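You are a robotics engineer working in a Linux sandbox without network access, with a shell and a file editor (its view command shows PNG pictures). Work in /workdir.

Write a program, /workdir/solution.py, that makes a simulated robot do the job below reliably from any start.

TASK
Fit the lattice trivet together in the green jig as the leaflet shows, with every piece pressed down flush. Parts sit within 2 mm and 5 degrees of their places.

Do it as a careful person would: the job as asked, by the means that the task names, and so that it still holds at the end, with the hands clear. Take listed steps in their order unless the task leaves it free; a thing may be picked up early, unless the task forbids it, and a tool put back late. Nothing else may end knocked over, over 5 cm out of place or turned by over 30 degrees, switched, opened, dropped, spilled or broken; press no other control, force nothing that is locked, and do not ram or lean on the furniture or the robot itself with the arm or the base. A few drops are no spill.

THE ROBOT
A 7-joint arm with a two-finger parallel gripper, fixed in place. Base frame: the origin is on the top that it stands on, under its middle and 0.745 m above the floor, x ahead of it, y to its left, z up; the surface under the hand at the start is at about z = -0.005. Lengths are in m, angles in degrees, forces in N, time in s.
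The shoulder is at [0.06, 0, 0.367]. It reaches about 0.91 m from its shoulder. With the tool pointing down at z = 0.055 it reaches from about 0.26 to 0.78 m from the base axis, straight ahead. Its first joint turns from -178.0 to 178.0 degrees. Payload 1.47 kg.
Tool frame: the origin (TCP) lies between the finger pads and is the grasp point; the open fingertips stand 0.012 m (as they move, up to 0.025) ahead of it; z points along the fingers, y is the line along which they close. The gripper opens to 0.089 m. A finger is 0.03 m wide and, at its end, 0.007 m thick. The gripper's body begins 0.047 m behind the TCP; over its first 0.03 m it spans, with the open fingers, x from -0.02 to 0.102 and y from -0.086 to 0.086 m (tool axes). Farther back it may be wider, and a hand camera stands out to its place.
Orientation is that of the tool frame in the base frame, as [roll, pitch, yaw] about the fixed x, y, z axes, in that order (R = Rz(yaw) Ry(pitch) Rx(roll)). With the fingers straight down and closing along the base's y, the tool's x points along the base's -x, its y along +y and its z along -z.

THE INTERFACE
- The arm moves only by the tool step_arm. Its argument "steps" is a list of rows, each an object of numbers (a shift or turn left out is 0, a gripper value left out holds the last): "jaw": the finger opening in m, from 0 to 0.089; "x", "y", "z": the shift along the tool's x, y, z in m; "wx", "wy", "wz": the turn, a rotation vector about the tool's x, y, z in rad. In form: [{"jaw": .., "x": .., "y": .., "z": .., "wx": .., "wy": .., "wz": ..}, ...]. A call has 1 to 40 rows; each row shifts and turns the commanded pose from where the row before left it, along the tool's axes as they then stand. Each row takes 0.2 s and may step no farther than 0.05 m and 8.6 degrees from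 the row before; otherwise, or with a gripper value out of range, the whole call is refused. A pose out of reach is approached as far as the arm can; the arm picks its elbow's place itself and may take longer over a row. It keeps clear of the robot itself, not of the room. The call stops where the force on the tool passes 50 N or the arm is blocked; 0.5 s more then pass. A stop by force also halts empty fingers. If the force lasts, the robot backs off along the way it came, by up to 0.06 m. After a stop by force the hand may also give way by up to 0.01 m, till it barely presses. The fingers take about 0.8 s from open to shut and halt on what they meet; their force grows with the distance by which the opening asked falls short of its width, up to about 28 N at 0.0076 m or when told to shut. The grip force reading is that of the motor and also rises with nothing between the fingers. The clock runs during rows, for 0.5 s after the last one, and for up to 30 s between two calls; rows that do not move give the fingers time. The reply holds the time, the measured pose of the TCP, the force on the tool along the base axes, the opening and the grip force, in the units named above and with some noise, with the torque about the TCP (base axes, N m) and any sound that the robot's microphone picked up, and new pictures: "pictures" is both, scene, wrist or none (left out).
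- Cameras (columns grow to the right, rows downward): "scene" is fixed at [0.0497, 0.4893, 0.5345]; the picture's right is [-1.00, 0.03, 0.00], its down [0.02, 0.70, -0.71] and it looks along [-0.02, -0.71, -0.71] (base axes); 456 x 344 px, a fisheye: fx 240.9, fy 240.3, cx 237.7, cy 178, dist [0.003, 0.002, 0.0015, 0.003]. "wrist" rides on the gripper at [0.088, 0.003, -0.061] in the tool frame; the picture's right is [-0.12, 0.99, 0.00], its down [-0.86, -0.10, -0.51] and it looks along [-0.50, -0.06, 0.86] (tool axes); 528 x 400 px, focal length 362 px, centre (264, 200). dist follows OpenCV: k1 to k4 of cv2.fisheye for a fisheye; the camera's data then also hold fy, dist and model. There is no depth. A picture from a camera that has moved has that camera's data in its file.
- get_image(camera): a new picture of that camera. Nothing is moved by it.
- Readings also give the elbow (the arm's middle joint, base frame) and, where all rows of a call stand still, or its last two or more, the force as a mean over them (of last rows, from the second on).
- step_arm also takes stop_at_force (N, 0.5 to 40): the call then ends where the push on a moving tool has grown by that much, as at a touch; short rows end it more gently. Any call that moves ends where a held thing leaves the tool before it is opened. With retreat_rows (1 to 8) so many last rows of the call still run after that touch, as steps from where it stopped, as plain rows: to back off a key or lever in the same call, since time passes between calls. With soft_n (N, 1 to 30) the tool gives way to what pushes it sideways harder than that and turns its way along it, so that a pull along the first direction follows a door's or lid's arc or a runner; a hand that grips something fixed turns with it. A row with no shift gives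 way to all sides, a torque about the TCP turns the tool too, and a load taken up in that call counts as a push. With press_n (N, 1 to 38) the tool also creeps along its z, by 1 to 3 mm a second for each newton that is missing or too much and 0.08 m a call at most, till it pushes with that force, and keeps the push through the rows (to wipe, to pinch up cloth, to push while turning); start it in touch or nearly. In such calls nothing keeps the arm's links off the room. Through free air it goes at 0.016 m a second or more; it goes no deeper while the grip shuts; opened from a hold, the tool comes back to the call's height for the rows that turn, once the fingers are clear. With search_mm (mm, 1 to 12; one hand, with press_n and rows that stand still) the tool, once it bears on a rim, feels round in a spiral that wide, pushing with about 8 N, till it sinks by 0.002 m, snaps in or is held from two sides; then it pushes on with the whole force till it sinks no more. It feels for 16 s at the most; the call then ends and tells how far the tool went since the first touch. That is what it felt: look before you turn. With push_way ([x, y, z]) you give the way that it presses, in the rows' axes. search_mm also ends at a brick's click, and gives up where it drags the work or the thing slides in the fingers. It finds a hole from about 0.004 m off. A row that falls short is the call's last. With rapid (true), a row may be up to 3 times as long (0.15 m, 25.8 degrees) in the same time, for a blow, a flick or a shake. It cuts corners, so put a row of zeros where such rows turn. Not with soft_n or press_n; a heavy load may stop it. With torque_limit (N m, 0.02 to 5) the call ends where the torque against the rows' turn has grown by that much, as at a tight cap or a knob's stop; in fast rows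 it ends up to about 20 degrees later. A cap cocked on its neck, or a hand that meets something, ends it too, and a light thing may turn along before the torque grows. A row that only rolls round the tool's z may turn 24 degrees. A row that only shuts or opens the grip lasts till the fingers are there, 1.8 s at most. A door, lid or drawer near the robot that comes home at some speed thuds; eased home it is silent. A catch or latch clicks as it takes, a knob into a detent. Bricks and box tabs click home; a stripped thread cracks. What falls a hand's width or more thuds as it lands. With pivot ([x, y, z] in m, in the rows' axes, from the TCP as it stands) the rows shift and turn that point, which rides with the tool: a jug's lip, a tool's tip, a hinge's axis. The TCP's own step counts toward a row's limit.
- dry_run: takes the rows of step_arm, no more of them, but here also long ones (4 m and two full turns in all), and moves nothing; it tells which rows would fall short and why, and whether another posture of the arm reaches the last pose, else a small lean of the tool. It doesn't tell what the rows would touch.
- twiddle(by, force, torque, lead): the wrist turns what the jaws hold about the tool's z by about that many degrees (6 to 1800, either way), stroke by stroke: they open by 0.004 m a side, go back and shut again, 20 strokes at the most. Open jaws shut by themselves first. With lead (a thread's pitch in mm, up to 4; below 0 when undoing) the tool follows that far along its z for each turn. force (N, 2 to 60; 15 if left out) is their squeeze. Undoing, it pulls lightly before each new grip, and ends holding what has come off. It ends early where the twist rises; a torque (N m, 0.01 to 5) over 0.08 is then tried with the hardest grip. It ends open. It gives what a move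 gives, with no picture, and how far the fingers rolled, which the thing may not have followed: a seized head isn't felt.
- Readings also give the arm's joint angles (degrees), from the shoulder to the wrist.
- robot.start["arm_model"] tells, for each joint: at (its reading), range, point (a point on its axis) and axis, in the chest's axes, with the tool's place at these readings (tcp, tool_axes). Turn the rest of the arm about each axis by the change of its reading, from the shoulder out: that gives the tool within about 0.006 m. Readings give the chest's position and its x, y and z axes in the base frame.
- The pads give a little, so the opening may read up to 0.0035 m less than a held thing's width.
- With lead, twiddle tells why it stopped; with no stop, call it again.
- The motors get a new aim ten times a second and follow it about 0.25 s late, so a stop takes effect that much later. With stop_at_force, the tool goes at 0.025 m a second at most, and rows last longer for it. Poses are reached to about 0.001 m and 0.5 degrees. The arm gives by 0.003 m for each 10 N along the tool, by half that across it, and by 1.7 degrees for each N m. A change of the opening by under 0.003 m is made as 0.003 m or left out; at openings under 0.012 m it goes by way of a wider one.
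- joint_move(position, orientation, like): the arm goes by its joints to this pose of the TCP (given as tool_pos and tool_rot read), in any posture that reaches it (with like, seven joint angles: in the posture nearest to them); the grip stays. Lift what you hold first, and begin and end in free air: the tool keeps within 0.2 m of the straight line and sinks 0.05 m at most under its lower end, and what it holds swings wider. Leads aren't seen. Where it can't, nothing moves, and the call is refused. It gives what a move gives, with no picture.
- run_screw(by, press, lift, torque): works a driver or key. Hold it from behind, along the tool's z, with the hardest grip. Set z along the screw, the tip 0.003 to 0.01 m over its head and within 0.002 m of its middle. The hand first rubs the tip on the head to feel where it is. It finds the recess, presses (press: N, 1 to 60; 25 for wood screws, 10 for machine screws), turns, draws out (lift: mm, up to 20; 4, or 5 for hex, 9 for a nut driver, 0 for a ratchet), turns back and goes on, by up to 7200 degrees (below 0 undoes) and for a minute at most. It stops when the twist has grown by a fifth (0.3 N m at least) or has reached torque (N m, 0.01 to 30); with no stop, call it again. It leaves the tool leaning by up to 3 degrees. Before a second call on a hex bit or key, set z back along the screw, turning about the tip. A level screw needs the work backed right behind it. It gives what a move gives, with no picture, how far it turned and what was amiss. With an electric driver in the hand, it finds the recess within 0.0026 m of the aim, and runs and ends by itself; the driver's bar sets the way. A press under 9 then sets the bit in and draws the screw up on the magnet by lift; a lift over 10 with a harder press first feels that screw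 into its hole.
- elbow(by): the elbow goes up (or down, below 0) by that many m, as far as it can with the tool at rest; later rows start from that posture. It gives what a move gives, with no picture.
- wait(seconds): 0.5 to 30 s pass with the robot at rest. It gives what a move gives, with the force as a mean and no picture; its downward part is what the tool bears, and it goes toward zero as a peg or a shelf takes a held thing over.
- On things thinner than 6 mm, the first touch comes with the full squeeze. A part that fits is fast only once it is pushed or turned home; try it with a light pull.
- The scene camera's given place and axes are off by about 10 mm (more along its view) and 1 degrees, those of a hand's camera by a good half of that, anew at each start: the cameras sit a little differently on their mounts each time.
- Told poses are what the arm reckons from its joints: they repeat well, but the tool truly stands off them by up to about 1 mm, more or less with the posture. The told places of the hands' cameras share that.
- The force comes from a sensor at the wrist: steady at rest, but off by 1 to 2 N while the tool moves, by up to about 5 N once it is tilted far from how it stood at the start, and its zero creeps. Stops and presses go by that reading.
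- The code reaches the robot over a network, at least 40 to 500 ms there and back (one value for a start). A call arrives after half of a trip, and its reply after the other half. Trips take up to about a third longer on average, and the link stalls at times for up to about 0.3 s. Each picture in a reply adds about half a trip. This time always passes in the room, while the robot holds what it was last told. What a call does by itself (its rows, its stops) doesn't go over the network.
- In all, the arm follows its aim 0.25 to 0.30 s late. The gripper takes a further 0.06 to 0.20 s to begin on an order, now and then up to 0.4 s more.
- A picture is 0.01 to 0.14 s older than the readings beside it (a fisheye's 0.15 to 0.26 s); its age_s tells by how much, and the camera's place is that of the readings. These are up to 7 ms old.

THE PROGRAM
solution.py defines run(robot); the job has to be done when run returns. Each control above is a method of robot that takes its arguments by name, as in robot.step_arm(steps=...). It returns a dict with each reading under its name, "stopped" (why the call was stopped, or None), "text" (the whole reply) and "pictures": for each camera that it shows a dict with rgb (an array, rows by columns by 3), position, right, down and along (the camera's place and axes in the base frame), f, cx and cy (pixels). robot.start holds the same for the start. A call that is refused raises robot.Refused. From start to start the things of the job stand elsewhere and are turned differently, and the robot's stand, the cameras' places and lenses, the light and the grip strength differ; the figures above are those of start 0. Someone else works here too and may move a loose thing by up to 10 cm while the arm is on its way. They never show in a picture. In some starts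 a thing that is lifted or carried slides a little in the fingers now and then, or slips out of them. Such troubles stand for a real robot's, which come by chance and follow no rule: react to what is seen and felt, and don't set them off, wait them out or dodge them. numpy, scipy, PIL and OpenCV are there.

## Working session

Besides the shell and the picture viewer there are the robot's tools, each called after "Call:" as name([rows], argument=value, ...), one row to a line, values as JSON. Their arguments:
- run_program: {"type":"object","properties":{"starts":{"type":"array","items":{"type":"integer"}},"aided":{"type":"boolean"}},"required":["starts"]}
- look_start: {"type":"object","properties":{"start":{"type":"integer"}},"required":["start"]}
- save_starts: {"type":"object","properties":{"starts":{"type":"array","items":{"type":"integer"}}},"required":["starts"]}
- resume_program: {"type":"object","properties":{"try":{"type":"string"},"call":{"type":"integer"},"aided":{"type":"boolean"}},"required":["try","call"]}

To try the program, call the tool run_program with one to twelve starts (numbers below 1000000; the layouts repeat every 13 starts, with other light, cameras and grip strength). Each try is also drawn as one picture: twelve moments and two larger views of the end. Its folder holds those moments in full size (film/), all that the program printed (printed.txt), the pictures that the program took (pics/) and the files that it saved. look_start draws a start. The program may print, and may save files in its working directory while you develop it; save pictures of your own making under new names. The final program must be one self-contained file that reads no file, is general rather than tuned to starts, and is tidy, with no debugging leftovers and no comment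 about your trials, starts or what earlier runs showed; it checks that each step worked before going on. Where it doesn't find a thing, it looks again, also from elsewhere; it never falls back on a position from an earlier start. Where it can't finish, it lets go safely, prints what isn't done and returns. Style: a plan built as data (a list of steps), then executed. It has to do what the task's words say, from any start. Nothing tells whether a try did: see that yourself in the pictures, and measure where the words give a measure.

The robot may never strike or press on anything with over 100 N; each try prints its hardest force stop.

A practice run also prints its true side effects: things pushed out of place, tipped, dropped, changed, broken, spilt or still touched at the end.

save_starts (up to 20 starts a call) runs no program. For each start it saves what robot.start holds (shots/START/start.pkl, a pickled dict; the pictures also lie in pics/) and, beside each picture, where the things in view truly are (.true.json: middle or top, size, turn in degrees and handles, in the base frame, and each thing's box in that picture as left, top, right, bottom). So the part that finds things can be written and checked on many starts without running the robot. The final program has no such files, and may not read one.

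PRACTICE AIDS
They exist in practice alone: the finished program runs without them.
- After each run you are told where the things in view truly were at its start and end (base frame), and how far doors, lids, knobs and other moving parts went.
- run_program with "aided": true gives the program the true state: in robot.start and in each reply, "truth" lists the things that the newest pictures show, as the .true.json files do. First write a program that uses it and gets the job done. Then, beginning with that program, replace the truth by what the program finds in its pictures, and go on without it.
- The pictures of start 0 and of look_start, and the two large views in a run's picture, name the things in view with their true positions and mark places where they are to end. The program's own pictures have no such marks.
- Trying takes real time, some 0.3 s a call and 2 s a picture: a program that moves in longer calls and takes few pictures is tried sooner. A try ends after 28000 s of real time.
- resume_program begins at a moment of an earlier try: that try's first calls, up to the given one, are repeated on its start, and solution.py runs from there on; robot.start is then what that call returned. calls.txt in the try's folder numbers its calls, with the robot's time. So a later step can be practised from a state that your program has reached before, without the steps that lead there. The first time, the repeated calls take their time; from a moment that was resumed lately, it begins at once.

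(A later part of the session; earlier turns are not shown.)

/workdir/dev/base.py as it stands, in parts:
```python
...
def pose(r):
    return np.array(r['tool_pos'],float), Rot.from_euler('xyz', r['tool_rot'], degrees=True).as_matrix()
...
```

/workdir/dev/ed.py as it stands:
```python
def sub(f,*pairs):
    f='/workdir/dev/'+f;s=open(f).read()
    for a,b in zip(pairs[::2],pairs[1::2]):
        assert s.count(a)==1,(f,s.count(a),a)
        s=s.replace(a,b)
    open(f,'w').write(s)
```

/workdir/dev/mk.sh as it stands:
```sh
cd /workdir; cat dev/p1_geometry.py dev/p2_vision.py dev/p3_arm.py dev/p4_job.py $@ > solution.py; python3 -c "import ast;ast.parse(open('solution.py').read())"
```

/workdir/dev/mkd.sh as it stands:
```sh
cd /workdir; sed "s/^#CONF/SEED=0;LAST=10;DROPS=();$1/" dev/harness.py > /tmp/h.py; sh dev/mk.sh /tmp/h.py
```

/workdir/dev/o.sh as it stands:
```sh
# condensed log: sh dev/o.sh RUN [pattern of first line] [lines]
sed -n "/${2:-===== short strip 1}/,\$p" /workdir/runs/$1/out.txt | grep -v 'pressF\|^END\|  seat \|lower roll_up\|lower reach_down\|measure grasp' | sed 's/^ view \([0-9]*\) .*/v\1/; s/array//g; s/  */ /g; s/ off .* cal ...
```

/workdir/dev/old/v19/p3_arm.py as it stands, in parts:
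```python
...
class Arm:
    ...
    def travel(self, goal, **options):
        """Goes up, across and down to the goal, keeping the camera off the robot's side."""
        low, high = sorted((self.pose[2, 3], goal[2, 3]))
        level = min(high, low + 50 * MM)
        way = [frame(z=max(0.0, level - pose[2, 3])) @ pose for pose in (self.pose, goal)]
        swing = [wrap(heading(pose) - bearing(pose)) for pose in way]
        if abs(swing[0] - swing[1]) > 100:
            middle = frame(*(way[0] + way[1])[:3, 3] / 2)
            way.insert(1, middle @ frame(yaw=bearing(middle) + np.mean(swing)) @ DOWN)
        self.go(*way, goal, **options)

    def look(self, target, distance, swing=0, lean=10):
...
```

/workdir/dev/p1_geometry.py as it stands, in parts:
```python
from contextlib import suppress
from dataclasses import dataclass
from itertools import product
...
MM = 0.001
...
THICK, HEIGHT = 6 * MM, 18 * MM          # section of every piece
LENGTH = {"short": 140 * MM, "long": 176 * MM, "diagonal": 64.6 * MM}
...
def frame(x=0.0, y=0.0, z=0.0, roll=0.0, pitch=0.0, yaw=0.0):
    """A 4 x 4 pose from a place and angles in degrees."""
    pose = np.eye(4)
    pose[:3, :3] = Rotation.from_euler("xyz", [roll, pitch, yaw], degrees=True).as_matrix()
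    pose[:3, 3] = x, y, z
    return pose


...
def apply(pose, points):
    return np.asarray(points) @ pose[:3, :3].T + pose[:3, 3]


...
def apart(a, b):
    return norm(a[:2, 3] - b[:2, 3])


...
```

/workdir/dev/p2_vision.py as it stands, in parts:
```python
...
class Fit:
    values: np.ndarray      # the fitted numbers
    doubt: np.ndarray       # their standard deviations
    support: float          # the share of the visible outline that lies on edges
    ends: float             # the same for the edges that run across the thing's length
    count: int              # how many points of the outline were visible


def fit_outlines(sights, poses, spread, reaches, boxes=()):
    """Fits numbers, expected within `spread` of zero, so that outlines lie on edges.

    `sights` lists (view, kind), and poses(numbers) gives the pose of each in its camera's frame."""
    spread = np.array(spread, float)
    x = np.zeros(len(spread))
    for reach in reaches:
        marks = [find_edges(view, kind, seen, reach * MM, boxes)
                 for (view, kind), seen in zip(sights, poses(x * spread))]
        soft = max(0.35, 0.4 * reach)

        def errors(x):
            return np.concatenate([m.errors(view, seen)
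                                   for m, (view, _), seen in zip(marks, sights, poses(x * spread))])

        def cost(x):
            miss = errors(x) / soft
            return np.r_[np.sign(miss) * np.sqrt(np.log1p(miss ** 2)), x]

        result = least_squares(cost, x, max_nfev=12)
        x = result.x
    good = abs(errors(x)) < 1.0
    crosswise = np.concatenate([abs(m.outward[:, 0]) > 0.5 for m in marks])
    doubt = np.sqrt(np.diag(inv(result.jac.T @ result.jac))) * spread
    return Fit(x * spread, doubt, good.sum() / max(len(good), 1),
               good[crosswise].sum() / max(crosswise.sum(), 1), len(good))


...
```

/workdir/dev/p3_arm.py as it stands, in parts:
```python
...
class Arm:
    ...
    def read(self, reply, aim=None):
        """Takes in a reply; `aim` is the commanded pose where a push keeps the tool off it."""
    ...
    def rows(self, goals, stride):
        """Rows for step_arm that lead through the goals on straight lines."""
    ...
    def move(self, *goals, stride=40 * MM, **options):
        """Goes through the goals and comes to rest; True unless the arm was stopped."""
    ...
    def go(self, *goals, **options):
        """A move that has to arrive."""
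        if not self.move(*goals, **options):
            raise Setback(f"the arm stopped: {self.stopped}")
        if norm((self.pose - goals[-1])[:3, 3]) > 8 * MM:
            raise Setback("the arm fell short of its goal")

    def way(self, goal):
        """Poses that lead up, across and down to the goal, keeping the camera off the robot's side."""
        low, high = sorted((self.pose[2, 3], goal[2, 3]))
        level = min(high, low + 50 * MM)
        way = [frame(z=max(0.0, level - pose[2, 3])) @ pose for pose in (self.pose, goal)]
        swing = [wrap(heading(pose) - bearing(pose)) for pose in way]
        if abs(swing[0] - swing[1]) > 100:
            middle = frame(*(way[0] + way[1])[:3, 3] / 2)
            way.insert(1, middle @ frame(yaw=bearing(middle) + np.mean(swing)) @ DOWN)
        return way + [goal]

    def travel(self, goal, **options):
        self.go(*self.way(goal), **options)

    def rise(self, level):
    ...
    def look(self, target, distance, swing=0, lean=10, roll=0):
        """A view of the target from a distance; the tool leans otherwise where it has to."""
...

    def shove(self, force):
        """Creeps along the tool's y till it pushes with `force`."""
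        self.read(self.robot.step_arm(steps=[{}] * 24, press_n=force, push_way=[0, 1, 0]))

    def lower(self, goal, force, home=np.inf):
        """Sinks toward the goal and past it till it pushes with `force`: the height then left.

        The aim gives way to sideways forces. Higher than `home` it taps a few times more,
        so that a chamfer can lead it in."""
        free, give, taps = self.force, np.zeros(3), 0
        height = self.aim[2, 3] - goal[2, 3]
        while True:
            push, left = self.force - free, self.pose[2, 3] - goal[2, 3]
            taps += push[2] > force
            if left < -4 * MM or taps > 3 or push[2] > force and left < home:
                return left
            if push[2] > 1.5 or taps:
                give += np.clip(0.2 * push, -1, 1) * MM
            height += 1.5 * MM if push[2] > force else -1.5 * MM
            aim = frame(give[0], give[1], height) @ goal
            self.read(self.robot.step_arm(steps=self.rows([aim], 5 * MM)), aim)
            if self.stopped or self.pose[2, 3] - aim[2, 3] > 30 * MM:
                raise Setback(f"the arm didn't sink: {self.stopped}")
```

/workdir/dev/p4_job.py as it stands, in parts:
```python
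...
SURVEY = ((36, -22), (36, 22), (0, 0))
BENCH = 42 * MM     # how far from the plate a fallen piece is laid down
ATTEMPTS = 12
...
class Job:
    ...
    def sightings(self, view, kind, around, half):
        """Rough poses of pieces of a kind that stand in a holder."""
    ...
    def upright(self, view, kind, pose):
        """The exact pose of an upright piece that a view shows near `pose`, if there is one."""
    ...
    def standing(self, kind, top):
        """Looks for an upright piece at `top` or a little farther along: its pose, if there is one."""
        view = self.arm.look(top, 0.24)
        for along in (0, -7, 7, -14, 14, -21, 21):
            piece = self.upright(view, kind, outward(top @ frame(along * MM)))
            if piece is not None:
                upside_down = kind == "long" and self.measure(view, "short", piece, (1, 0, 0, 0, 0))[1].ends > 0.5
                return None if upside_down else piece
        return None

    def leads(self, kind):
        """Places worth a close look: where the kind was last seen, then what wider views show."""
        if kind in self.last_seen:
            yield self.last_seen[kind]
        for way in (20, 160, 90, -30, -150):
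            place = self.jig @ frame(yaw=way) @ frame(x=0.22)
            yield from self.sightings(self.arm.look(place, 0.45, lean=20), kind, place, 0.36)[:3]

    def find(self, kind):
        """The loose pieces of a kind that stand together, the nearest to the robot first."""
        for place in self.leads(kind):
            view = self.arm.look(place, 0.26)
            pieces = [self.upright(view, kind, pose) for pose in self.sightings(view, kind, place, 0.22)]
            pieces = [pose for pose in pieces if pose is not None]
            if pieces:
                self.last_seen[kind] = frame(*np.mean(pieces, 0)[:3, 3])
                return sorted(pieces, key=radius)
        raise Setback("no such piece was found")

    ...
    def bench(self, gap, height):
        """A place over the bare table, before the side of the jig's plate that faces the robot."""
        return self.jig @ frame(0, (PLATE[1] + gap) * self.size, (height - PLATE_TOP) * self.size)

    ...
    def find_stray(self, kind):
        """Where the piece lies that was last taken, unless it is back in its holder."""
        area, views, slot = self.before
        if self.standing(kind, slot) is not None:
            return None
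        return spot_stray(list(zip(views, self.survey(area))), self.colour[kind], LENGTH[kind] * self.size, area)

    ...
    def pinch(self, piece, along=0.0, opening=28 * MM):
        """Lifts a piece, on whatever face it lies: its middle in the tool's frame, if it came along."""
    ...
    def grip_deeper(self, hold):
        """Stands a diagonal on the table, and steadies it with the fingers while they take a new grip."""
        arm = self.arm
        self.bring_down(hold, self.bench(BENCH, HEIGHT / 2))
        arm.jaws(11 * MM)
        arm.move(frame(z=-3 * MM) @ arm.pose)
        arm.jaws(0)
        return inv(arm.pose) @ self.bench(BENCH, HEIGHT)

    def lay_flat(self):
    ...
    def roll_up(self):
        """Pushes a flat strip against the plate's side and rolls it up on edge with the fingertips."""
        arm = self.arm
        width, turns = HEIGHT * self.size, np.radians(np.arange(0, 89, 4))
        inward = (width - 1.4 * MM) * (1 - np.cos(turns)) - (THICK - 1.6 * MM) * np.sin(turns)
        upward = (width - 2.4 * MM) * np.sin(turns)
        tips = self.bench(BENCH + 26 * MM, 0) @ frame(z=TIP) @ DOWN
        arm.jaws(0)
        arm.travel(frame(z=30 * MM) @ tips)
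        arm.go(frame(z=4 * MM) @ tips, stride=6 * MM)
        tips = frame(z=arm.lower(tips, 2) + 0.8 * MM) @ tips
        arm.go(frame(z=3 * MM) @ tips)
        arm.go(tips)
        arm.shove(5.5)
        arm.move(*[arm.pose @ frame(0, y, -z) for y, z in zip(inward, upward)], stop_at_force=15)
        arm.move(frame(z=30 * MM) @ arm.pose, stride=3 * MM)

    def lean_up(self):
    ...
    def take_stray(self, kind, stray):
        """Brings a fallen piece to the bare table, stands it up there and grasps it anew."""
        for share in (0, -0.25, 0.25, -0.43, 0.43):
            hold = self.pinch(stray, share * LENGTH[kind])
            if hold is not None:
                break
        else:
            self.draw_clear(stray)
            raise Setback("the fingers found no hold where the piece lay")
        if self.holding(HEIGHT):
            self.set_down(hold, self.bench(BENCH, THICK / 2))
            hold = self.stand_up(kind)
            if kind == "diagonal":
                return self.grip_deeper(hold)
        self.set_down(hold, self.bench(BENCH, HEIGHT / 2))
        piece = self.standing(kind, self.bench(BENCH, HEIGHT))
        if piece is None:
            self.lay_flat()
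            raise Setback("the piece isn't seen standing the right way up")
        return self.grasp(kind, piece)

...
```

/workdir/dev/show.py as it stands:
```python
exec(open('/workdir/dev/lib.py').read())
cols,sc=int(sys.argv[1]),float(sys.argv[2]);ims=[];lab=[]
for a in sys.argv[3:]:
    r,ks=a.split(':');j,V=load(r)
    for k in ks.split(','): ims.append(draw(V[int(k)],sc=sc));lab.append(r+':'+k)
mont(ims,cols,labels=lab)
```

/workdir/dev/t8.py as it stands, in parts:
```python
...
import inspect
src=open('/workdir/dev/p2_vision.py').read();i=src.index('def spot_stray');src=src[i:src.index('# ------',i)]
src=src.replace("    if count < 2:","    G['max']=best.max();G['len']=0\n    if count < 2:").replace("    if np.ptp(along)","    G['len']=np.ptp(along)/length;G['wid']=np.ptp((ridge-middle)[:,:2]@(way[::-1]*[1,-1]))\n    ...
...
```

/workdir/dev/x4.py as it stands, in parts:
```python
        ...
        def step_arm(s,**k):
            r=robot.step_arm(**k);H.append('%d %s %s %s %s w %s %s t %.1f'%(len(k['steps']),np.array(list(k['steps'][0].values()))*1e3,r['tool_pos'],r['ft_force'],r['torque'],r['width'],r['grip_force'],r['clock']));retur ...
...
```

```bash
cd /workdir; cat dev/ed.py; python3 - <<'E'
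exec(open('/workdir/dev/ed.py').read())
sub('p3_arm.py','''    def shove(self, force):
        """Creeps along the tool's y till it pushes with `force`."""
        self.read(self.robot.step_arm(steps=[{}] * 24, press_n=force, push_way=[0, 1, 0]))
''','''    def nudge(self, aim):
        """A small step of the aim while the tool pushes on something."""
        self.read(self.robot.step_arm(steps=self.rows([aim], 5 * MM)), aim)

    def roll_over(self, length):
        """Pushes a thing along the tool's y to a stop, then in an arc about its far edge till it stands."""
        free = self.force
        self.read(self.robot.step_arm(steps=[{}] * 24, press_n=6.5, push_way=[0, 1, 0]))
        pivot = apply(self.pose, [0, length, 0])
        for _ in range(30):
            spoke = self.pose[:3, 3] - pivot
            spoke /= norm(spoke)
            if spoke @ self.pose[:3, 1] > -0.15:
                break
            excess = (self.force - free) @ spoke - (7 if spoke[2] < 0.8 else 3)
            shift = 1.3 * np.cross(self.pose[:3, 0], spoke) + np.clip(0.3 * excess, -1, 1) * spoke
            self.nudge(frame(*shift * MM) @ self.aim)
        self.move(frame(z=30 * MM) @ self.aim, stride=3 * MM)
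''','''            self.read(self.robot.step_arm(steps=self.rows([aim], 5 * MM)), aim)
            if self.stopped or''','''            self.nudge(aim)
            if self.stopped or''')
sub('p4_job.py','''        width, turns = HEIGHT * self.size, np.radians(np.arange(0, 89, 4))
        inward = (width - 1.4 * MM) * (1 - np.cos(turns)) - (THICK - 1.6 * MM) * np.sin(turns)
        upward = (width - 2.4 * MM) * np.sin(turns)
''','','''+ 0.8 * MM) @ tips''','''+ 1.5 * MM) @ tips''','''        arm.shove(5.5)
        arm.move(*[arm.pose @ frame(0, y, -z) for y, z in zip(inward, upward)], stop_at_force=15)
        arm.move(frame(z=30 * MM) @ arm.pose, stride=3 * MM)
''','''        arm.roll_over((HEIGHT - THICK / 2) * self.size)
''','''for along in (0, -7, 7, -14, 14, -21, 21):''','''for along in sorted(range(-42, 43, 6), key=abs):''','''(1, 0, 0, 0, 0))[1].ends > 0.5''','''(1, 0, 0, 0, 0))[1].ends > 0.2''',
'''    def find(self, kind):
        """The loose pieces of a kind that stand together, the nearest to the robot first."""
        for place in self.leads(kind):
            view = self.arm.look(place, 0.26)
            pieces = [self.upright(view, kind, pose) for pose in self.sightings(view, kind, place, 0.22)]
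            pieces = [pose for pose in pieces if pose is not None]
            if pieces:
''','''    def pieces_near(self, kind, place):
        view = self.arm.look(place, 0.26)
        pieces = [self.upright(view, kind, pose) for pose in self.sightings(view, kind, place, 0.22)]
        return [pose for pose in pieces if pose is not None]

    def find(self, kind):
        """The loose pieces of a kind that stand together, the nearest to the robot first."""
        for place in self.leads(kind):
            pieces = self.pieces_near(kind, place)
            if pieces:
''','''        if self.standing(kind, slot) is not None:
''','''        if any(apart(piece, slot) < 25 * MM for piece in self.pieces_near(kind, slot)):
''')
E
sh dev/o.sh 054_start121 "===== diagonal 2" 130 | grep -v "sup 0.[0-5]. ends 0.* n .* tilt 0$"
```

```text
def sub(f,*pairs):
    f='/workdir/dev/'+f;s=open(f).read()
    for a,b in zip(pairs[::2],pairs[1::2]):
        assert s.count(a)==1,(f,s.count(a),a)
        s=s.replace(a,b)
    open(f,'w').write(s)
===== diagonal 2 call 581
v69  measure upright diagonal [-0.42 0.6 0.09 0. 0.5 ] sup 1.00 ends 1.00 n 76 TRUE [ 0. -0. 0.1] yaw -0 tilt 0
 measure upright diagonal [-0.89 0.61 0.08 0. 0.49] sup 1.00 ends 1.00 n 76 TRUE [ 0. -0.2 0.1] yaw -0 tilt 0
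 measure upright diagonal [0.17 0.77 0.05 0. 0.32] sup 1.00 ends 1.00 n 76 TRUE [-0.1 -0.1 0.1] yaw -0 tilt 0
v70 v71 v72 v73  hold [-0.91 0. 20.5 ] [180. 12.1 0. ] w 0.0055 22.9 call 607
 INJECT 0.3267646690577437 call 608
diagonal 2: the arm stopped: injected drop
v74  measure seated diagonal [0.72 0.03 0.44 0.12 0.2 ] sup 0.24 ends 1.00 n 76 TRUE [ 34.5 -35.7 -0.1] yaw 90 tilt 0
v76 v77 v78  stray (([-143.33, 80.2 , -10.9 ]), ([ -0. , -3.05, -40.35]), 'TRUE [0.3 1.3 2.8] yaw -6 tilt 90')
 pinch (([-0.05, -0.58, 25. ]), ([180. , 3.05, 0.06])) w 0.0173 call 645
 lower bring_down 2 left 1.3 call 655
 lower lean_up 2 left 3.5 call 671
 lower lean_up 2 left 7.3 call 674
 lower lean_up 2 left 7.3 call 678
 lower bring_down 2 left 2.3 call 689
 pinch (([-0.79, 0.45, 25.35]), ([179.8, 0.4, 0.2])) w 0.006 call 701
 tipped call 701
 lower bring_down 2 left 2.0 call 711
v79  measure insert held diagonal [ 0. 0.14 -0. 0. 0.04] sup 0.41 ends 0.00 n 22 TRUE [ 5.1 -0.9 0.4] yaw -0 tilt 2
 lower feel 4.5 left 16.8 call 731
 lower feel 4.5 left 17.0 call 746
 lower feel 4.5 left 16.5 call 762
 lower feel 4.5 left 16.0 call 778
 lower feel 4.5 left 16.1 call 793
 lower feel 4.5 left 16.2 call 808
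 lower feel 4.5 left 16.2 call 823
 lower feel 4.5 left 15.6 call 839
 lower feel 4.5 left 15.9 call 854
 lower feel 4.5 left 16.0 call 869
 lower feel 4.5 left 15.8 call 884
 lower feel 4.5 left 16.0 call 899
 lower feel 4.5 left 15.6 call 915
 lower feel 4.5 left 15.0 call 931
 lower feel 4.5 left 15.4 call 946
 lower feel 4.5 left 15.3 call 962
 lower bring_down 2 left 2.3 call 972
diagonal 2: the piece didn't go into its place
v80  measure seated diagonal [0.34 0.72 0.23 0.07 0.35] sup 0.24 ends 1.00 n 76 TRUE [ 34.7 -36.4 0.1] yaw 89 tilt 0
 measure upright diagonal [ 2.1 -3.02 0.02 0. -2.04] sup 0.62 ends 0.38 n 76 TRUE [-14.2 -41.7 0.1] yaw 2 tilt 0
 measure upright diagonal [-2.46 -3.07 0.02 0. -2.18] sup 0.61 ends 0.19 n 76 TRUE [-16.6 -41.8 0.1] yaw 2 tilt 0
v82 v83 v84  stray (([ 4.89, 126.03, -5.03]), ([-0. , 5.5 , -1.98]), 'TRUE [-1. 6. 2.8] yaw 2 tilt 0')
 pinch (([-0.23, 0.11, 20.03]), ([179.6 , -5.5 , 0.22])) w 0.0055 call 1013
 lower bring_down 2 left 2.8 call 1022
v85  measure upright diagonal [-0.06 -0.95 -0.02 0. 0.24] sup 0.95 ends 0.75 n 76 TRUE [ 0.4 -0.5 0.8] yaw 0 tilt 0
v86  hold [ 0.22 0. 16.74] [180. 0.3 0. ] w 0.006 23.0 call 1037
v87  measure insert held diagonal [ 0. -0.19 0. 0. -0.02] sup 0.67 ends 0.33 n 24 TRUE [ 1.1 -0.8 0.4] yaw -0 tilt 1
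 lower feel 4.5 left 0.2 call 1059
v88  measure seated diagonal [-1.16 0.25 -0.02 0.13 -0.64] sup 0.72 ends 0.62 n 67 TRUE [1.5 0.1 0.3] yaw 0 tilt 0
 press 20 -0.1 call 1069
===== diagonal 3 call 1069
v89  measure upright diagonal [-0.2 0.08 0.16 0. 0.48] sup 1.00 ends 1.00 n 76 TRUE [ 0.3 -0.7 0. ] yaw -0 tilt 0
 measure upright diagonal [0.83 0.46 0.1 0. 0.64] sup 1.00 ends 1.00 n 76 TRUE [ 0.2 -0.8 0.1] yaw -1 tilt 0
v90 v91 v92 v93  hold [-0.73 0. 18.3 ] [180. 6.1 0. ] w 0.0055 23.3 call 1094
 INJECT 0.901052271435996 call 1095
diagonal 3: the arm stopped: injected drop
v94  measure seated diagonal [-0.81 -0.92 0.66 0.23 2.36] sup 1.00 ends 1.00 n 76 TRUE [0.3 0.9 8.6] yaw -1 tilt 20
 press 20 7.3 call 1109
 press 36 -6.8 call 1115
diagonal 3: its top is -6.8 mm off flush
v95  measure seated diagonal [-0.1 -0.18 0.01 0. 0.61] sup 0.16 ends 0.50 n 76 TRUE [-13.2 -0.3 7.3] yaw 13 tilt 88
 measure upright diagonal [ 0.91 -4.25 -0.09 0. -0.6 ] sup 0.66 ends 0.12 n 76 TRUE [ 13.7 -39.6 0.2] yaw -0 tilt 0
v97 v98 v99  stray (([-36.73, -14.52, 18.73]), ([ -0. , 25.95, -29.22]), 'TRUE [ 3.4 -0.3 -1.5] yaw -2 tilt 88')
 pinch (([ 0.49, -0.14, 24.67]), ([-179.89, -25.95, 0.18])) w 0.0175 call 1152
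 lower bring_down 2 left 6.8 call 1159
 lower lean_up 2 left 4.8 call 1174
 lower lean_up 2 left 7.7 call 1177
 lower lean_up 2 left 6.7 call 1181
 lower bring_down 2 left 2.0 call 1193
 pinch False w 0.0 call 1204
diagonal 3: the piece couldn't be stood on edge
v100  measure seated diagonal [-0.03 -0.09 0.26 0.07 0.08] sup 0.28 ends 1.00 n 76 TRUE [35.4 35. 0.1] yaw 90 tilt 0
 measure upright diagonal [ 0.99 -4.08 -0.09 0. -0.68] sup 0.72 ends 0.19 n 76 TRUE [ 6.7 -39.8 0.2] yaw 0 tilt 0
v102 v103 v104  stray (([ -0.18, 104. , -6.53]), ([0. , 5.01, 1.06]), 'TRUE [ 3. -0.1 -1.3] yaw -1 tilt 90')
 pinch False w 0.0276 call 1238
 pinch False w 0.0276 call 1246
 pinch False w 0.0276 call 1253
 pinch False w 0.0276 call 1260
 pinch False w 0.0276 call 1268
 lower draw_clear 5 left 1.5 call 1277
 lower draw_clear 2 left 2.0 call 1286
 drawn call 1287
diagonal 3: the fingers found no hold where the piece lay
v105  measure seated diagonal [-0.17 -0.01 0.18 0.06 0.1 ] sup 0.25 ends 1.00 n 76 TRUE [35.5 34.9 0.1] yaw 90 tilt 0
v107 v108 v109  stray (([ 73.95, 118.69, -7.35]), ([-0. , 10.32, -0.1 ]), 'TRUE [ 1. 4.7 -0.6] yaw -0 tilt 90')
 !! 1321 stopped in row 3: the held thing left the tool; 
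 pinch False w 0.0 call 1321
 !! 1331 stopped in row 3: the held thing left the tool; 
 pinch False w 0.0 call 1331
 !! 1339 stopped in row 3: the held thing left the tool; 
 pinch False w 0.0 call 1339
 !! 1350 stopped in row 3: the held thing left the tool; 
 pinch False w 0.0 call 1350
 pinch False w 0.0281 call 1358
 lower draw_clear 5 left 0.7 call 1369
 lower draw_clear 2 left 2.0 call 1377
 drawn call 1378
diagonal 3: the fingers found no hold where the piece lay
v110  measure seated diagonal [-0.16 -0.17 0.17 0.06 0.09] sup 0.28 ends 1.00 n 76 TRUE [35.5 35.1 0.1] yaw 90 tilt 0
```

```bash
cd /workdir; export OMP_NUM_THREADS=1; sed -n "/view 109 /,/view 110 /p" runs/054_start121/out.txt | cut -c1-150 | sed 's/  */ /g'; python3 dev/show.py 3 1 054_start121:94,95,99,104,109,110; grep -h -B2 "upright diagonal" runs/0[3-5]*/out.txt | grep -A2 "set_down\|bring_down" | grep upright | sed 's/.*tilt//' | tr '\n' ' '
```

```text
 view 109 call 1312 t 1891.2 [51.7, 7.8, -0.3, 96.8, 0.1, 75.6, 0.2]
 stray (array([ 73.95, 118.69, -7.35]), array([-0. , 10.32, -0.1 ]), 'TRUE [ 1. 4.7 -0.6] yaw -0 tilt 90')
 lower reach_down 2 left 0.3 off [ 0.3 -0.34] F [-2.5 -0.02 4.1 ] T [ 0.03 -0.13 -0.02] call 1318
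 !! 1321 stopped in row 3: the held thing left the tool; the commanded pose is now the measured one
 pinch False w 0.0 call 1321
 lower reach_down 2 left -2.6 off [0.15 0.07] F [-1.77 -0.59 1.3 ] T [ 0.09 -0.15 0. ] call 1328
 !! 1331 stopped in row 3: the held thing left the tool; the commanded pose is now the measured one
 pinch False w 0.0 call 1331
 lower reach_down 2 left 3.3 off [ 0.53 -0.35] F [-0.61 -1.83 1.4 ] T [ 0.07 -0.2 0.03] call 1336
 !! 1339 stopped in row 3: the held thing left the tool; the commanded pose is now the measured one
 pinch False w 0.0 call 1339
 lower reach_down 2 left -4.3 off [-1.21 -0.25] F [-0.86 -0.74 -1.1 ] T [ 0.12 -0.15 0.02] call 1347
 !! 1350 stopped in row 3: the held thing left the tool; the commanded pose is now the measured one
 pinch False w 0.0 call 1350
 lower reach_down 2 left 5.2 off [ 0.51 -0.4 ] F [-3.39 -0.37 5.9 ] T [-0.04 -0.13 -0.02] call 1356
 pinch False w 0.0281 call 1358
 lower reach_down 2 left 0.1 off [ 0.31 -0.44] F [-3.6 -0.08 6.2 ] T [-0.04 -0.15 -0.03] call 1365
 lower draw_clear 5 left 0.7 off [0.29 0.12] F [-4.22 0.39 6. ] T [-0.04 -0.08 -0.06] call 1369
 lower reach_down 2 left 1.6 off [-0.21 -0.07] F [-1.57 -0.58 1.4 ] T [ 0.13 -0.09 0.01] call 1375
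 lower draw_clear 2 left 2.0 off [0. 0.] F [-1.68 -0.58 1.5 ] T [ 0.14 -0.1 0.02] call 1377
 drawn call 1378
diagonal 3: the fingers found no hold where the piece lay
 view 110 call 1387 t 2022.7 [74.7, 14.2, -18.5, 145.1, 42.9, 2.1, -34.0]
 180  0  0  0  0 
```

View /tmp/m.png

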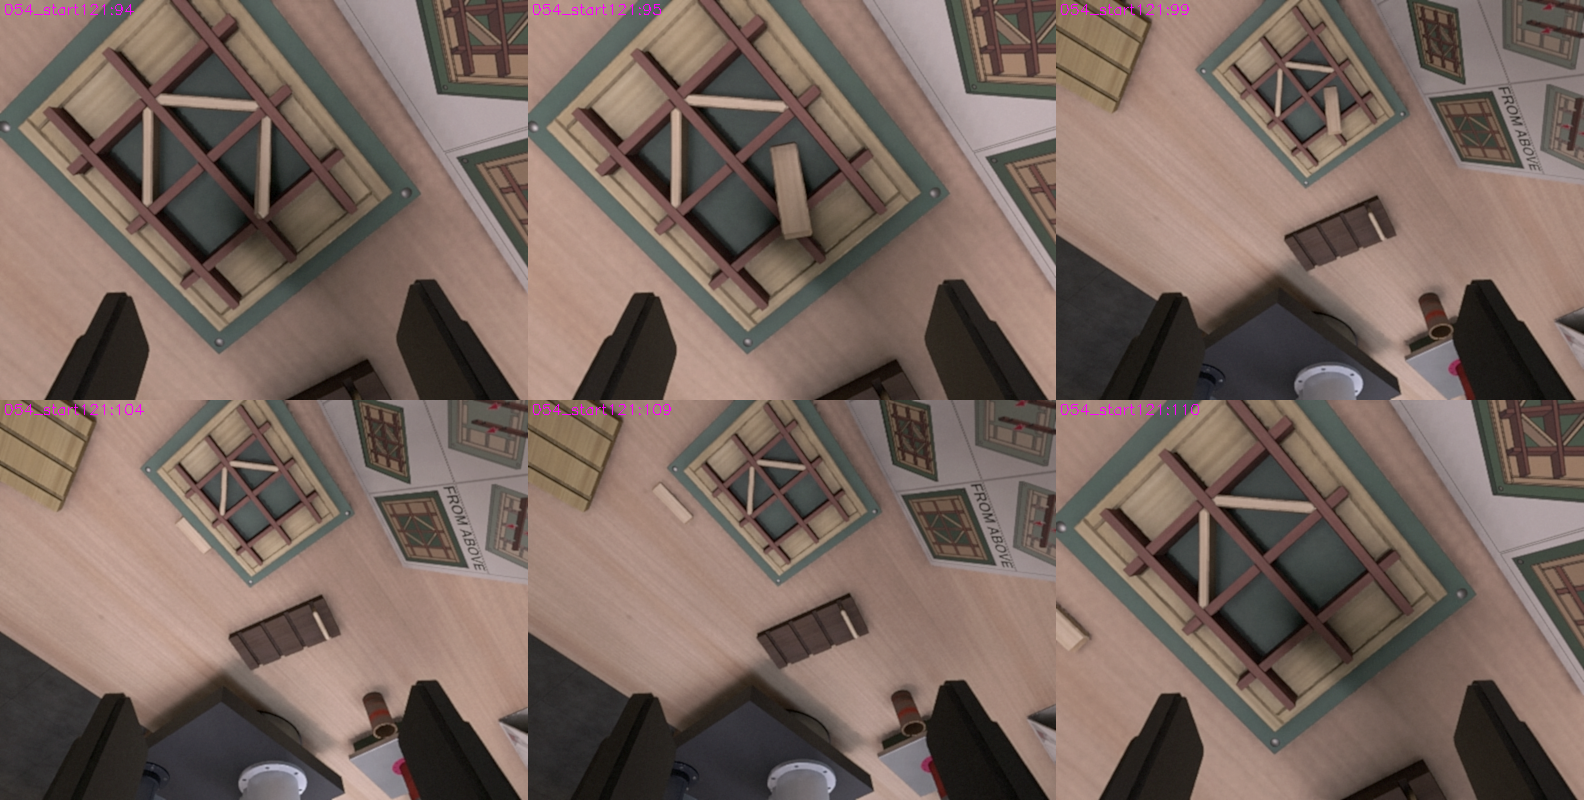

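```bash
cd /workdir; python3 - <<'E'
exec(open('/workdir/dev/ed.py').read())
sub('p4_job.py','''        for share in (0, -0.25, 0.25, -0.43, 0.43):
            hold = self.pinch(stray, share * LENGTH[kind])
''','''        for share, opening in PINCHES:
            hold = self.pinch(stray, share * LENGTH[kind], opening * MM)
''','''BENCH = 42 * MM ''','''# Places along a fallen piece, as shares of its length, and openings in mm that are tried in turn.
PINCHES = ((0, 28), (0, 40), (-0.25, 28), (0.25, 28), (-0.43, 32), (0.43, 32))
BENCH = 42 * MM ''','''                return self.grip_deeper(hold)
''','''                hold = self.grip_deeper(hold)
''','''        return inv(arm.pose) @ self.bench(BENCH, HEIGHT)
''','''        return inv(arm.pose) @ self.bench(BENCH, HEIGHT / 2)
''')
sub('p2_vision.py','''    doubt: np.ndarray       # their standard deviations
''','','''    doubt = np.sqrt(np.diag(inv(result.jac.T @ result.jac))) * spread
    return Fit(x * spread, doubt, good''','''    return Fit(x * spread, good''','''        result = least_squares(cost, x, max_nfev=12)
        x = result.x
''','''        x = least_squares(cost, x, max_nfev=12).x
''')
sub('p3_arm.py','''    def way(self, goal):
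        """Poses that lead up, across and down to the goal, keeping the camera off the robot's side."""
''','''    def travel(self, goal, **options):
        """Goes up, across and down to the goal, keeping the camera off the robot's side."""
''','''        return way + [goal]

    def travel(self, goal, **options):
        self.go(*self.way(goal), **options)
''','''        self.go(*way, goal, **options)
''')
sub('p1_geometry.py','''from contextlib import suppress
''','''"""Fits the lattice trivet together in the green jig.

The plan lists the ten pieces in the leaflet's order. The jig is measured with the hand camera
and by touch. Each piece is then found in its holder, carried over its seat, felt in, looked at
and pressed flush. A piece that falls is looked for, stood up beside the jig and taken anew.
"""

from contextlib import suppress
''')
E
sh dev/mkd.sh "LAST=6;DROPS=(0,2,3,5);SEED=3"
```

```text
(no output)
```

Call:
run_program(starts=[200,201,202,203,204,205,5], aided=true)

```text
start 200: the program ran to its end; ended at 1120 s after 785 calls; force stops 0; side effects: none; picture: runs/059_start200/film.png
truly, at the start (base frame, m): short trivet strip middle [0.602, -0.087, 0.014], turned -157.0 degrees; long trivet strip middle [0.729, -0.269, 0.014], turned 3.0 degrees; short trivet strip middle [0.608, -0.132, 0.014], turned -157.0 degrees; long trivet strip middle [0.732, -0.311, 0.014], turned 3.0 degrees; short trivet strip middle [0.635, -0.165, 0.014], turned -157.0 degrees; long trivet strip middle [0.734, -0.354, 0.014], turned 3.0 degrees; pale diagonal middle [0.247, -0.259, 0.014], turned -4.0 degrees; pale diagonal middle [0.244, -0.302, 0.014], turned -4.0 degrees; pale diagonal middle [0.241, -0.344, 0.014], turned -4.0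 degrees; pale diagonal middle [0.238, -0.387, 0.014], turned -4.0 degrees; worn sleeve middle [0.076, -0.309, 0.033], turned 175.0 degrees; diagonal holder middle [0.243, -0.323, 0.003], turned 176.0 degrees; leaflet middle [0.426, -0.55, 0.126], turned -177.0 degrees
truly, at the end (base frame, m): short trivet strip middle [0.45, -0.335, 0.015], turned 96.0 degrees; long trivet strip middle [0.499, -0.329, 0.015], turned 6.0 degrees; short trivet strip middle [0.499, -0.329, 0.015], turned 96.0 degrees; long trivet strip middle [0.504, -0.378, 0.015], turned 6.0 degrees; short trivet strip middle [0.548, -0.324, 0.015], turned -84.0 degrees; long trivet strip middle [0.493, -0.28, 0.015], turned 6.0 degrees; pale diagonal middle [0.247, -0.259, 0.014], turned -4.0 degrees; pale diagonal middle [0.244, -0.302, 0.014], turned -4.0 degrees; pale diagonal middle [0.241, -0.344, 0.014], turned -4.0 degrees; pale diagonal middle [0.238, -0.387, 0.014], turned -4.0 degrees; leaflet middle [0.426, -0.55, 0.126], turned -177.0 degrees; diagonal holder middle [0.243, -0.323, 0.003], turned 176.0 degrees; long strip holder middle [0.732, -0.311, 0.003], turned -177.0 degrees; short strip holder middle [0.619, -0.127, 0.003], turned -157.0 degrees; worn sleeve middle [0.076, -0.309, 0.033], turned 175.0 degrees
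The trivet is fitted together and pressed flush.

start 201: the program ran to its end; ended at 985 s after 718 calls; force stops 0; side effects: none; picture: runs/059_start201/film.png
truly, at the start (base frame, m): short trivet strip middle [0.594, -0.237, 0.012], turned -161.0 degrees; long trivet strip middle [0.656, -0.481, 0.012], turned -9.0 degrees; short trivet strip middle [0.609, -0.282, 0.012], turned -161.0 degrees; long trivet strip middle [0.648, -0.528, 0.012], turned -9.0 degrees; short trivet strip middle [0.625, -0.327, 0.012], turned -161.0 degrees; long trivet strip middle [0.64, -0.575, 0.012], turned -9.0 degrees; pale diagonal middle [0.188, -0.278, 0.012], turned 171.0 degrees; pale diagonal middle [0.182, -0.325, 0.012], turned -8.0 degrees; pale diagonal middle [0.176, -0.372, 0.012], turned -8.0 degrees; pale diagonal middle [0.169, -0.419, 0.012], turned -8.0 degrees; diagonal holder middle [0.179, -0.349, 0.0], turned 172.0 degrees; leaflet middle [0.234, -0.571, 0.118], turned 172.0 degrees; short strip holder middle [0.609, -0.282, 0.0], turned -161.0 degrees; worn sleeve middle [-0.031, -0.275, 0.027], turned 141.0 degrees
truly, at the end (base frame, m): short trivet strip middle [0.312, -0.376, 0.014], turned 84.0 degrees; long trivet strip middle [0.367, -0.382, 0.014], turned -6.0 degrees; short trivet strip middle [0.367, -0.382, 0.014], turned 84.0 degrees; long trivet strip middle [0.361, -0.436, 0.014], turned -6.0 degrees; short trivet strip middle [0.421, -0.388, 0.014], turned 84.0 degrees; long trivet strip middle [0.373, -0.328, 0.014], turned -6.0 degrees; pale diagonal middle [0.188, -0.278, 0.012], turned 171.0 degrees; pale diagonal middle [0.182, -0.325, 0.012], turned -8.0 degrees; pale diagonal middle [0.176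, -0.372, 0.012], turned -8.0 degrees; pale diagonal middle [0.169, -0.419, 0.012], turned -8.0 degrees; leaflet middle [0.234, -0.571, 0.118], turned 172.0 degrees; diagonal holder middle [0.179, -0.349, 0.0], turned 172.0 degrees; short strip holder middle [0.609, -0.282, 0.0], turned -161.0 degrees; long strip holder middle [0.653, -0.496, 0.0], turned 162.0 degrees; worn sleeve middle [-0.031, -0.275, 0.027], turned 141.0 degrees
The trivet is fitted together and pressed flush.

start 202: the program ran to its end; ended at 1221 s after 893 calls; force stops 0; side effects: none; picture: runs/059_start202/film.png
truly, at the start (base frame, m): short trivet strip middle [0.572, 0.396, 0.011], turned -171.0 degrees; long trivet strip middle [0.816, 0.203, 0.011], turned 14.0 degrees; short trivet strip middle [0.578, 0.355, 0.011], turned -171.0 degrees; long trivet strip middle [0.826, 0.162, 0.011], turned 14.0 degrees; short trivet strip middle [0.584, 0.314, 0.011], turned -171.0 degrees; long trivet strip middle [0.837, 0.122, 0.011], turned 14.0 degrees; pale diagonal middle [0.318, 0.121, 0.011], turned 36.0 degrees; pale diagonal middle [0.342, 0.087, 0.011], turned 36.0 degrees; pale diagonal middle [0.367, 0.053, 0.011], turned 36.0 degrees; pale diagonal middle [0.391, 0.019, 0.011], turned 36.0 degrees; short strip holder middle [0.578, 0.355, 0.001], turned -171.0 degrees; diagonal holder middle [0.355, 0.07, 0.001], turned -144.0 degrees
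truly, at the end (base frame, m): short trivet strip middle [0.655, 0.099, 0.013], turned 130.0 degrees; long trivet strip middle [0.618, 0.068, 0.013], turned 40.0 degrees; short trivet strip middle [0.618, 0.068, 0.013], turned 130.0 degrees; long trivet strip middle [0.649, 0.031, 0.013], turned 40.0 degrees; short trivet strip middle [0.58, 0.037, 0.013], turned 130.0 degrees; long trivet strip middle [0.587, 0.105, 0.013], turned -140.0 degrees; pale diagonal middle [0.318, 0.121, 0.011], turned 36.0 degrees; pale diagonal middle [0.342, 0.087, 0.011], turned 36.0 degrees; pale diagonal middle [0.367, 0.053, 0.011], turned 36.0 degrees; pale diagonal middle [0.391, 0.019, 0.011], turned 36.0 degrees; leaflet middle [0.7, -0.143, 0.118], turned -144.0 degrees; long strip holder middle [0.827, 0.17, 0.001], turned -159.0 degrees; diagonal holder middle [0.355, 0.07, 0.001], turned -144.0 degrees; short strip holder middle [0.578, 0.355, 0.001], turned -172.0 degrees
long strip 2: the piece isn't where it was seen
The trivet is fitted together and pressed flush.

start 203: the program ran to its end; ended at 1544 s after 1029 calls; force stops 0; side effects: none; picture: runs/059_start203/film.png
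truly, at the start (base frame, m): short trivet strip middle [0.731, -0.035, 0.014], turned 171.0 degrees; long trivet strip middle [0.776, -0.272, 0.014], turned -11.0 degrees; short trivet strip middle [0.715, -0.078, 0.014], turned 171.0 degrees; long trivet strip middle [0.767, -0.315, 0.014], turned -11.0 degrees; short trivet strip middle [0.709, -0.122, 0.014], turned 171.0 degrees; long trivet strip middle [0.758, -0.358, 0.014], turned -11.0 degrees; pale diagonal middle [0.277, -0.113, 0.014], turned -14.0 degrees; pale diagonal middle [0.266, -0.156, 0.014], turned -14.0 degrees; pale diagonal middle [0.256, -0.199, 0.014], turned -14.0 degrees; pale diagonal middle [0.245, -0.242, 0.014], turned -14.0 degrees
truly, at the end (base frame, m): short trivet strip middle [0.569, -0.303, 0.016], turned 96.0 degrees; long trivet strip middle [0.519, -0.309, 0.016], turned 7.0 degrees; short trivet strip middle [0.468, -0.315, 0.016], turned 96.0 degrees; long trivet strip middle [0.524, -0.36, 0.016], turned 7.0 degrees; short trivet strip middle [0.519, -0.309, 0.016], turned 96.0 degrees; long trivet strip middle [0.513, -0.258, 0.016], turned 7.0 degrees; pale diagonal middle [0.277, -0.113, 0.014], turned -14.0 degrees; pale diagonal middle [0.266, -0.156, 0.014], turned -14.0 degrees; pale diagonal middle [0.256, -0.199, 0.014], turned -14.0 degrees; pale diagonal middle [0.245, -0.242, 0.014], turned -14.0 degrees; leaflet middle [0.455, -0.529, 0.122], turned -173.0 degrees; diagonal holder middle [0.261, -0.177, 0.004], turned 166.0 degrees; long strip holder middle [0.768, -0.315, 0.004], turned 169.0 degrees; short strip holder middle [0.715, -0.078, 0.004], turned 171.0 degrees
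long strip 1: the piece isn't seen standing the right way up
The trivet is fitted together and pressed flush.

start 204: the program ran to its end; ended at 1346 s after 992 calls; force stops 0; side effects: none; picture: runs/059_start204/film.png
truly, at the start (base frame, m): short trivet strip middle [0.694, -0.119, 0.014], turned 168.0 degrees; long trivet strip middle [0.699, -0.373, 0.014], turned -9.0 degrees; short trivet strip middle [0.685, -0.161, 0.014], turned 168.0 degrees; long trivet strip middle [0.692, -0.415, 0.014], turned -9.0 degrees; short trivet strip middle [0.67, -0.202, 0.014], turned 168.0 degrees; long trivet strip middle [0.685, -0.458, 0.014], turned -9.0 degrees; pale diagonal middle [0.247, -0.228, 0.014], turned -38.0 degrees; pale diagonal middle [0.221, -0.262, 0.014], turned -38.0 degrees; pale diagonal middle [0.195, -0.296, 0.014], turned -38.0 degrees; pale diagonal middle [0.168, -0.329, 0.014], turned 141.0 degrees; worn sleeve middle [0.048, -0.299, 0.033], turned -146.0 degrees; diagonal holder middle [0.208, -0.279, 0.004], turned 142.0 degrees; leaflet middle [0.35, -0.591, 0.123], turned 180.0 degrees
truly, at the end (base frame, m): short trivet strip middle [0.457, -0.372, 0.016], turned 90.0 degrees; long trivet strip middle [0.457, -0.372, 0.016], turned -180.0 degrees; short trivet strip middle [0.506, -0.371, 0.016], turned 90.0 degrees; long trivet strip middle [0.457, -0.421, 0.016], turned 0.0 degrees; short trivet strip middle [0.407, -0.372, 0.016], turned 90.0 degrees; long trivet strip middle [0.457, -0.322, 0.016], turned 0.0 degrees; pale diagonal middle [0.247, -0.228, 0.014], turned -38.0 degrees; pale diagonal middle [0.221, -0.262, 0.014], turned -38.0 degrees; pale diagonal middle [0.195, -0.296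, 0.014], turned -38.0 degrees; pale diagonal middle [0.168, -0.329, 0.014], turned 141.0 degrees; leaflet middle [0.35, -0.591, 0.123], turned 180.0 degrees; diagonal holder middle [0.208, -0.279, 0.004], turned 142.0 degrees; long strip holder middle [0.692, -0.415, 0.004], turned 171.0 degrees; short strip holder middle [0.685, -0.161, 0.004], turned 168.0 degrees; worn sleeve middle [0.048, -0.299, 0.033], turned -146.0 degrees
short strip 3: the piece isn't seen standing the right way up
The trivet is fitted together and pressed flush.

start 205: the program ran to its end; ended at 1406 s after 1052 calls; force stops 2, the hardest at 56 N; side effects: none; picture: runs/059_start205/film.png
truly, at the start (base frame, m): short trivet strip middle [0.612, -0.088, 0.016], turned -150.0 degrees; long trivet strip middle [0.764, -0.341, 0.016], turned -6.0 degrees; short trivet strip middle [0.635, -0.129, 0.016], turned -150.0 degrees; long trivet strip middle [0.759, -0.387, 0.016], turned -6.0 degrees; short trivet strip middle [0.658, -0.169, 0.016], turned -150.0 degrees; long trivet strip middle [0.755, -0.433, 0.016], turned -6.0 degrees; pale diagonal middle [0.317, -0.115, 0.016], turned -4.0 degrees; pale diagonal middle [0.314, -0.161, 0.016], turned -3.0 degrees; pale diagonal middle [0.31, -0.207, 0.016], turned -4.0 degrees; pale diagonal middle [0.307, -0.253, 0.016], turned -4.0 degrees; short strip holder middle [0.635, -0.129, 0.005], turned -150.0 degrees; diagonal holder middle [0.312, -0.184, 0.005], turned 176.0 degrees
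truly, at the end (base frame, m): short trivet strip middle [0.44, -0.348, 0.018], turned 92.0 degrees; long trivet strip middle [0.494, -0.346, 0.018], turned 2.0 degrees; short trivet strip middle [0.494, -0.346, 0.018], turned 92.0 degrees; long trivet strip middle [0.495, -0.4, 0.018], turned 2.0 degrees; short trivet strip middle [0.547, -0.344, 0.018], turned 92.0 degrees; long trivet strip middle [0.492, -0.293, 0.018], turned 2.0 degrees; pale diagonal middle [0.317, -0.115, 0.016], turned -4.0 degrees; pale diagonal middle [0.314, -0.161, 0.016], turned -3.0 degrees; pale diagonal middle [0.31, -0.207, 0.016], turned -4.0 degrees; pale diagonal middle [0.307, -0.253, 0.016], turned -4.0 degrees; leaflet middle [0.386, -0.545, 0.12], turned 176.0 degrees; diagonal holder middle [0.312, -0.184, 0.005], turned 176.0 degrees; long strip holder middle [0.765, -0.357, 0.005], turned 168.0 degrees; short strip holder middle [0.635, -0.128, 0.005], turned -150.0 degrees
short strip 3: the piece couldn't be stood on edge
The trivet is fitted together and pressed flush.

start 5: the program ran to its end; ended at 1090 s after 790 calls; force stops 0; side effects: none; picture: runs/059_start5/film.png
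truly, at the start (base frame, m): short trivet strip middle [0.602, -0.087, 0.014], turned -157.0 degrees; long trivet strip middle [0.729, -0.269, 0.014], turned 3.0 degrees; short trivet strip middle [0.608, -0.132, 0.014], turned -157.0 degrees; long trivet strip middle [0.732, -0.311, 0.014], turned 3.0 degrees; short trivet strip middle [0.635, -0.165, 0.014], turned -157.0 degrees; long trivet strip middle [0.734, -0.354, 0.014], turned 3.0 degrees; pale diagonal middle [0.247, -0.259, 0.014], turned -4.0 degrees; pale diagonal middle [0.244, -0.302, 0.014], turned -4.0 degrees; pale diagonal middle [0.241, -0.344, 0.014], turned -4.0 degrees; short strip holder middle [0.618, -0.126, 0.003], turned -157.0 degrees
truly, at the end (base frame, m): short trivet strip middle [0.449, -0.335, 0.015], turned 96.0 degrees; long trivet strip middle [0.498, -0.329, 0.015], turned 6.0 degrees; short trivet strip middle [0.498, -0.329, 0.015], turned 96.0 degrees; long trivet strip middle [0.504, -0.378, 0.015], turned 6.0 degrees; short trivet strip middle [0.547, -0.324, 0.015], turned -84.0 degrees; long trivet strip middle [0.493, -0.28, 0.015], turned 6.0 degrees; pale diagonal middle [0.247, -0.259, 0.014], turned -4.0 degrees; pale diagonal middle [0.244, -0.302, 0.014], turned -4.0 degrees; pale diagonal middle [0.241, -0.344, 0.014], turned -4.0 degrees; pale diagonal middle [0.238, -0.387, 0.014], turned -4.0 degrees; leaflet middle [0.426, -0.55, 0.126], turned -177.0 degrees; short strip holder middle [0.62, -0.127, 0.003], turned -156.0 degrees; long strip holder middle [0.732, -0.312, 0.003], turned -176.0 degrees; diagonal holder middle [0.243, -0.323, 0.003], turned 176.0 degrees
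short strip 3: the piece isn't seen standing the right way up
The trivet is fitted together and pressed flush.
```

```bash
cd /workdir; grep -B7 -A3 "stopped.*50\|passed" runs/059_start205/out.txt | cut -c1-170 | sed 's/  */ /g' | head -50; echo; grep -B12 -A8 "isn't where" runs/059_start202/out.txt | cut -c1-150 | sed 's/  */ /g'; grep -h "pinch .* call\|tipped\|roll_up" runs/059*/out.txt | awk '/roll_up/{r=1;next} r&&/pinch/{printf "%s", ($2=="False")?"F":"T";r=0}'
```

```text
 stray (array([58.06, -9.67, 6.15]), array([ 0. , 1.98, -89.97]), 'TRUE [-10.1 0. 2.4] yaw -0 tilt 66')
 lower reach_down 2 left 0.5 off [0.2 0.53] F [-0.34 -1.09 3. ] T [ 0.05 0.04 -0.01] call 337
 pinch (array([-0.11, 1.01, 25.34]), array([179.6 , -1.98, -0.33])) w 0.0187 call 340
 lower bring_down 2 left 4.8 off [ 0.54 -0.33] F [-0.29 0.21 2.9 ] T [-0.01 0.09 -0.01] call 347
 view 40 call 355 t 495.0 [-67.5, 13.4, 33.0, 145.2, -41.8, 5.3, 30.1]
 side 1
 lower roll_up 2 left -0.1 off [ 0.76 -0.77] F [-0.21 -0.19 2.7 ] T [0.05 0.06 0. ] call 361
 !! 395 stopped in row 3: the force on the tool passed its limit at 56 N (the readings are from after the stop); the c
 lower reach_down 2 left -0.0 off [-0.09 -0.52] F [-2.11 -0.22 5.8 ] T [ 0.09 -0.04 -0.01] call 402
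 pinch False w 0.0 call 405
 lower roll_up 2 left -0.1 off [ 0.06 -0.74] F [-1.69 0.27 6.2 ] T [ 0.06 0.09 -0.02] call 412
 !! 446 stopped in row 3: the force on the tool passed its limit at 50 N (the readings are from after the stop); the c
 lower reach_down 2 left -0.2 off [0.43 0.07] F [-2.09 0.28 5.8 ] T [ 0.02 -0.02 -0.01] call 452
 pinch False w 0.0 call 455
 lower roll_up 2 left -0.0 off [-0.01 -0.04] F [-2.38 0.59 6. ] T [ 0.04 -0.02 0.02] call 462

 press 20 -0.1 call 565
 pressF 20 [-1.9 -0.6 19. ]
 press 20 -0.1 call 569
===== long strip 2 call 569
 view 59 call 574 t 793.4 [15.2, 63.4, -1.0, 46.2, 0.4, 55.7, 1.2]
 measure upright long [ 0.39 1.84 0.01 0. -0.89] sup 0.69 ends 0.50 n 124 TRUE [-0.1 -2.7 1.2] yaw -0 tilt 17
 measure upright long [ 0.3 2.82 -0.17 0. -0.94] sup 0.95 ends 0.50 n 124 TRUE [ 0.8 -2.9 1.4] yaw -0 tilt 16
 view 60 call 578 t 798.5 [46.8, 5.0, -8.7, 118.3, -51.3, 42.1, 54.7]
 view 61 call 583 t 804.4 [17.4, -1.1, -25.8, 122.6, 49.7, 38.9, -47.2]
 view 62 call 587 t 808.7 [14.7, 33.5, -0.7, 63.3, -0.3, 68.3, 2.5]
 view 63 call 591 t 814.2 [11.0, 71.1, 2.3, 49.1, 0.0, 47.6, -9.2]
 measure grasp long [ 1.6 -0.96 -0.01 0. 0.09] sup 0.46 ends 0.25 n 106 TRUE [-0.8 -1.9 1.4] yaw -0 tilt 16
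long strip 2: the piece isn't where it was seen
 view 64 call 600 t 826.0 [14.4, 63.7, -0.4, 45.8, -0.2, 55.5, 1.3]
 measure upright long [ 0.37 2.56 0.04 0. -0.08] sup 0.48 ends 0.50 n 124 TRUE [ 0. -3.7 1.2] yaw -1 tilt 17
 measure upright long [ 0.53 2.09 -0.14 0. -0.91] sup 0.69 ends 0.50 n 124 TRUE [ 0.7 -2.5 1.3] yaw -0 tilt 16
 measure upright long [-1.15 1.36 -0.01 0. 0.15] sup 0.31 ends 0.50 n 124 TRUE [95.1 -8.4 1.2] yaw -9 tilt 17
 view 65 call 604 t 830.2 [24.4, 34.0, -1.2, 70.7, -0.1, 55.3, 2.7]
 view 66 call 609 t 837.1 [11.2, 55.1, -0.2, 63.7, -0.4, 41.2, 1.3]
 measure upright long [ 0.64 -0.27 -0.15 0. 1.03] sup 0.95 ends 1.00 n 124 TRUE [-0.1 2.4 1.3] yaw -0 tilt 16
 measure upright long [-1.48 2.62 -0.18 0. -0.93] sup 0.94 ends 0.38 n 124 TRUE [ 0.7 -2.6 1.4] yaw -0 tilt 17
TTTTTFTTTTTFTTTFFFTTTT
```

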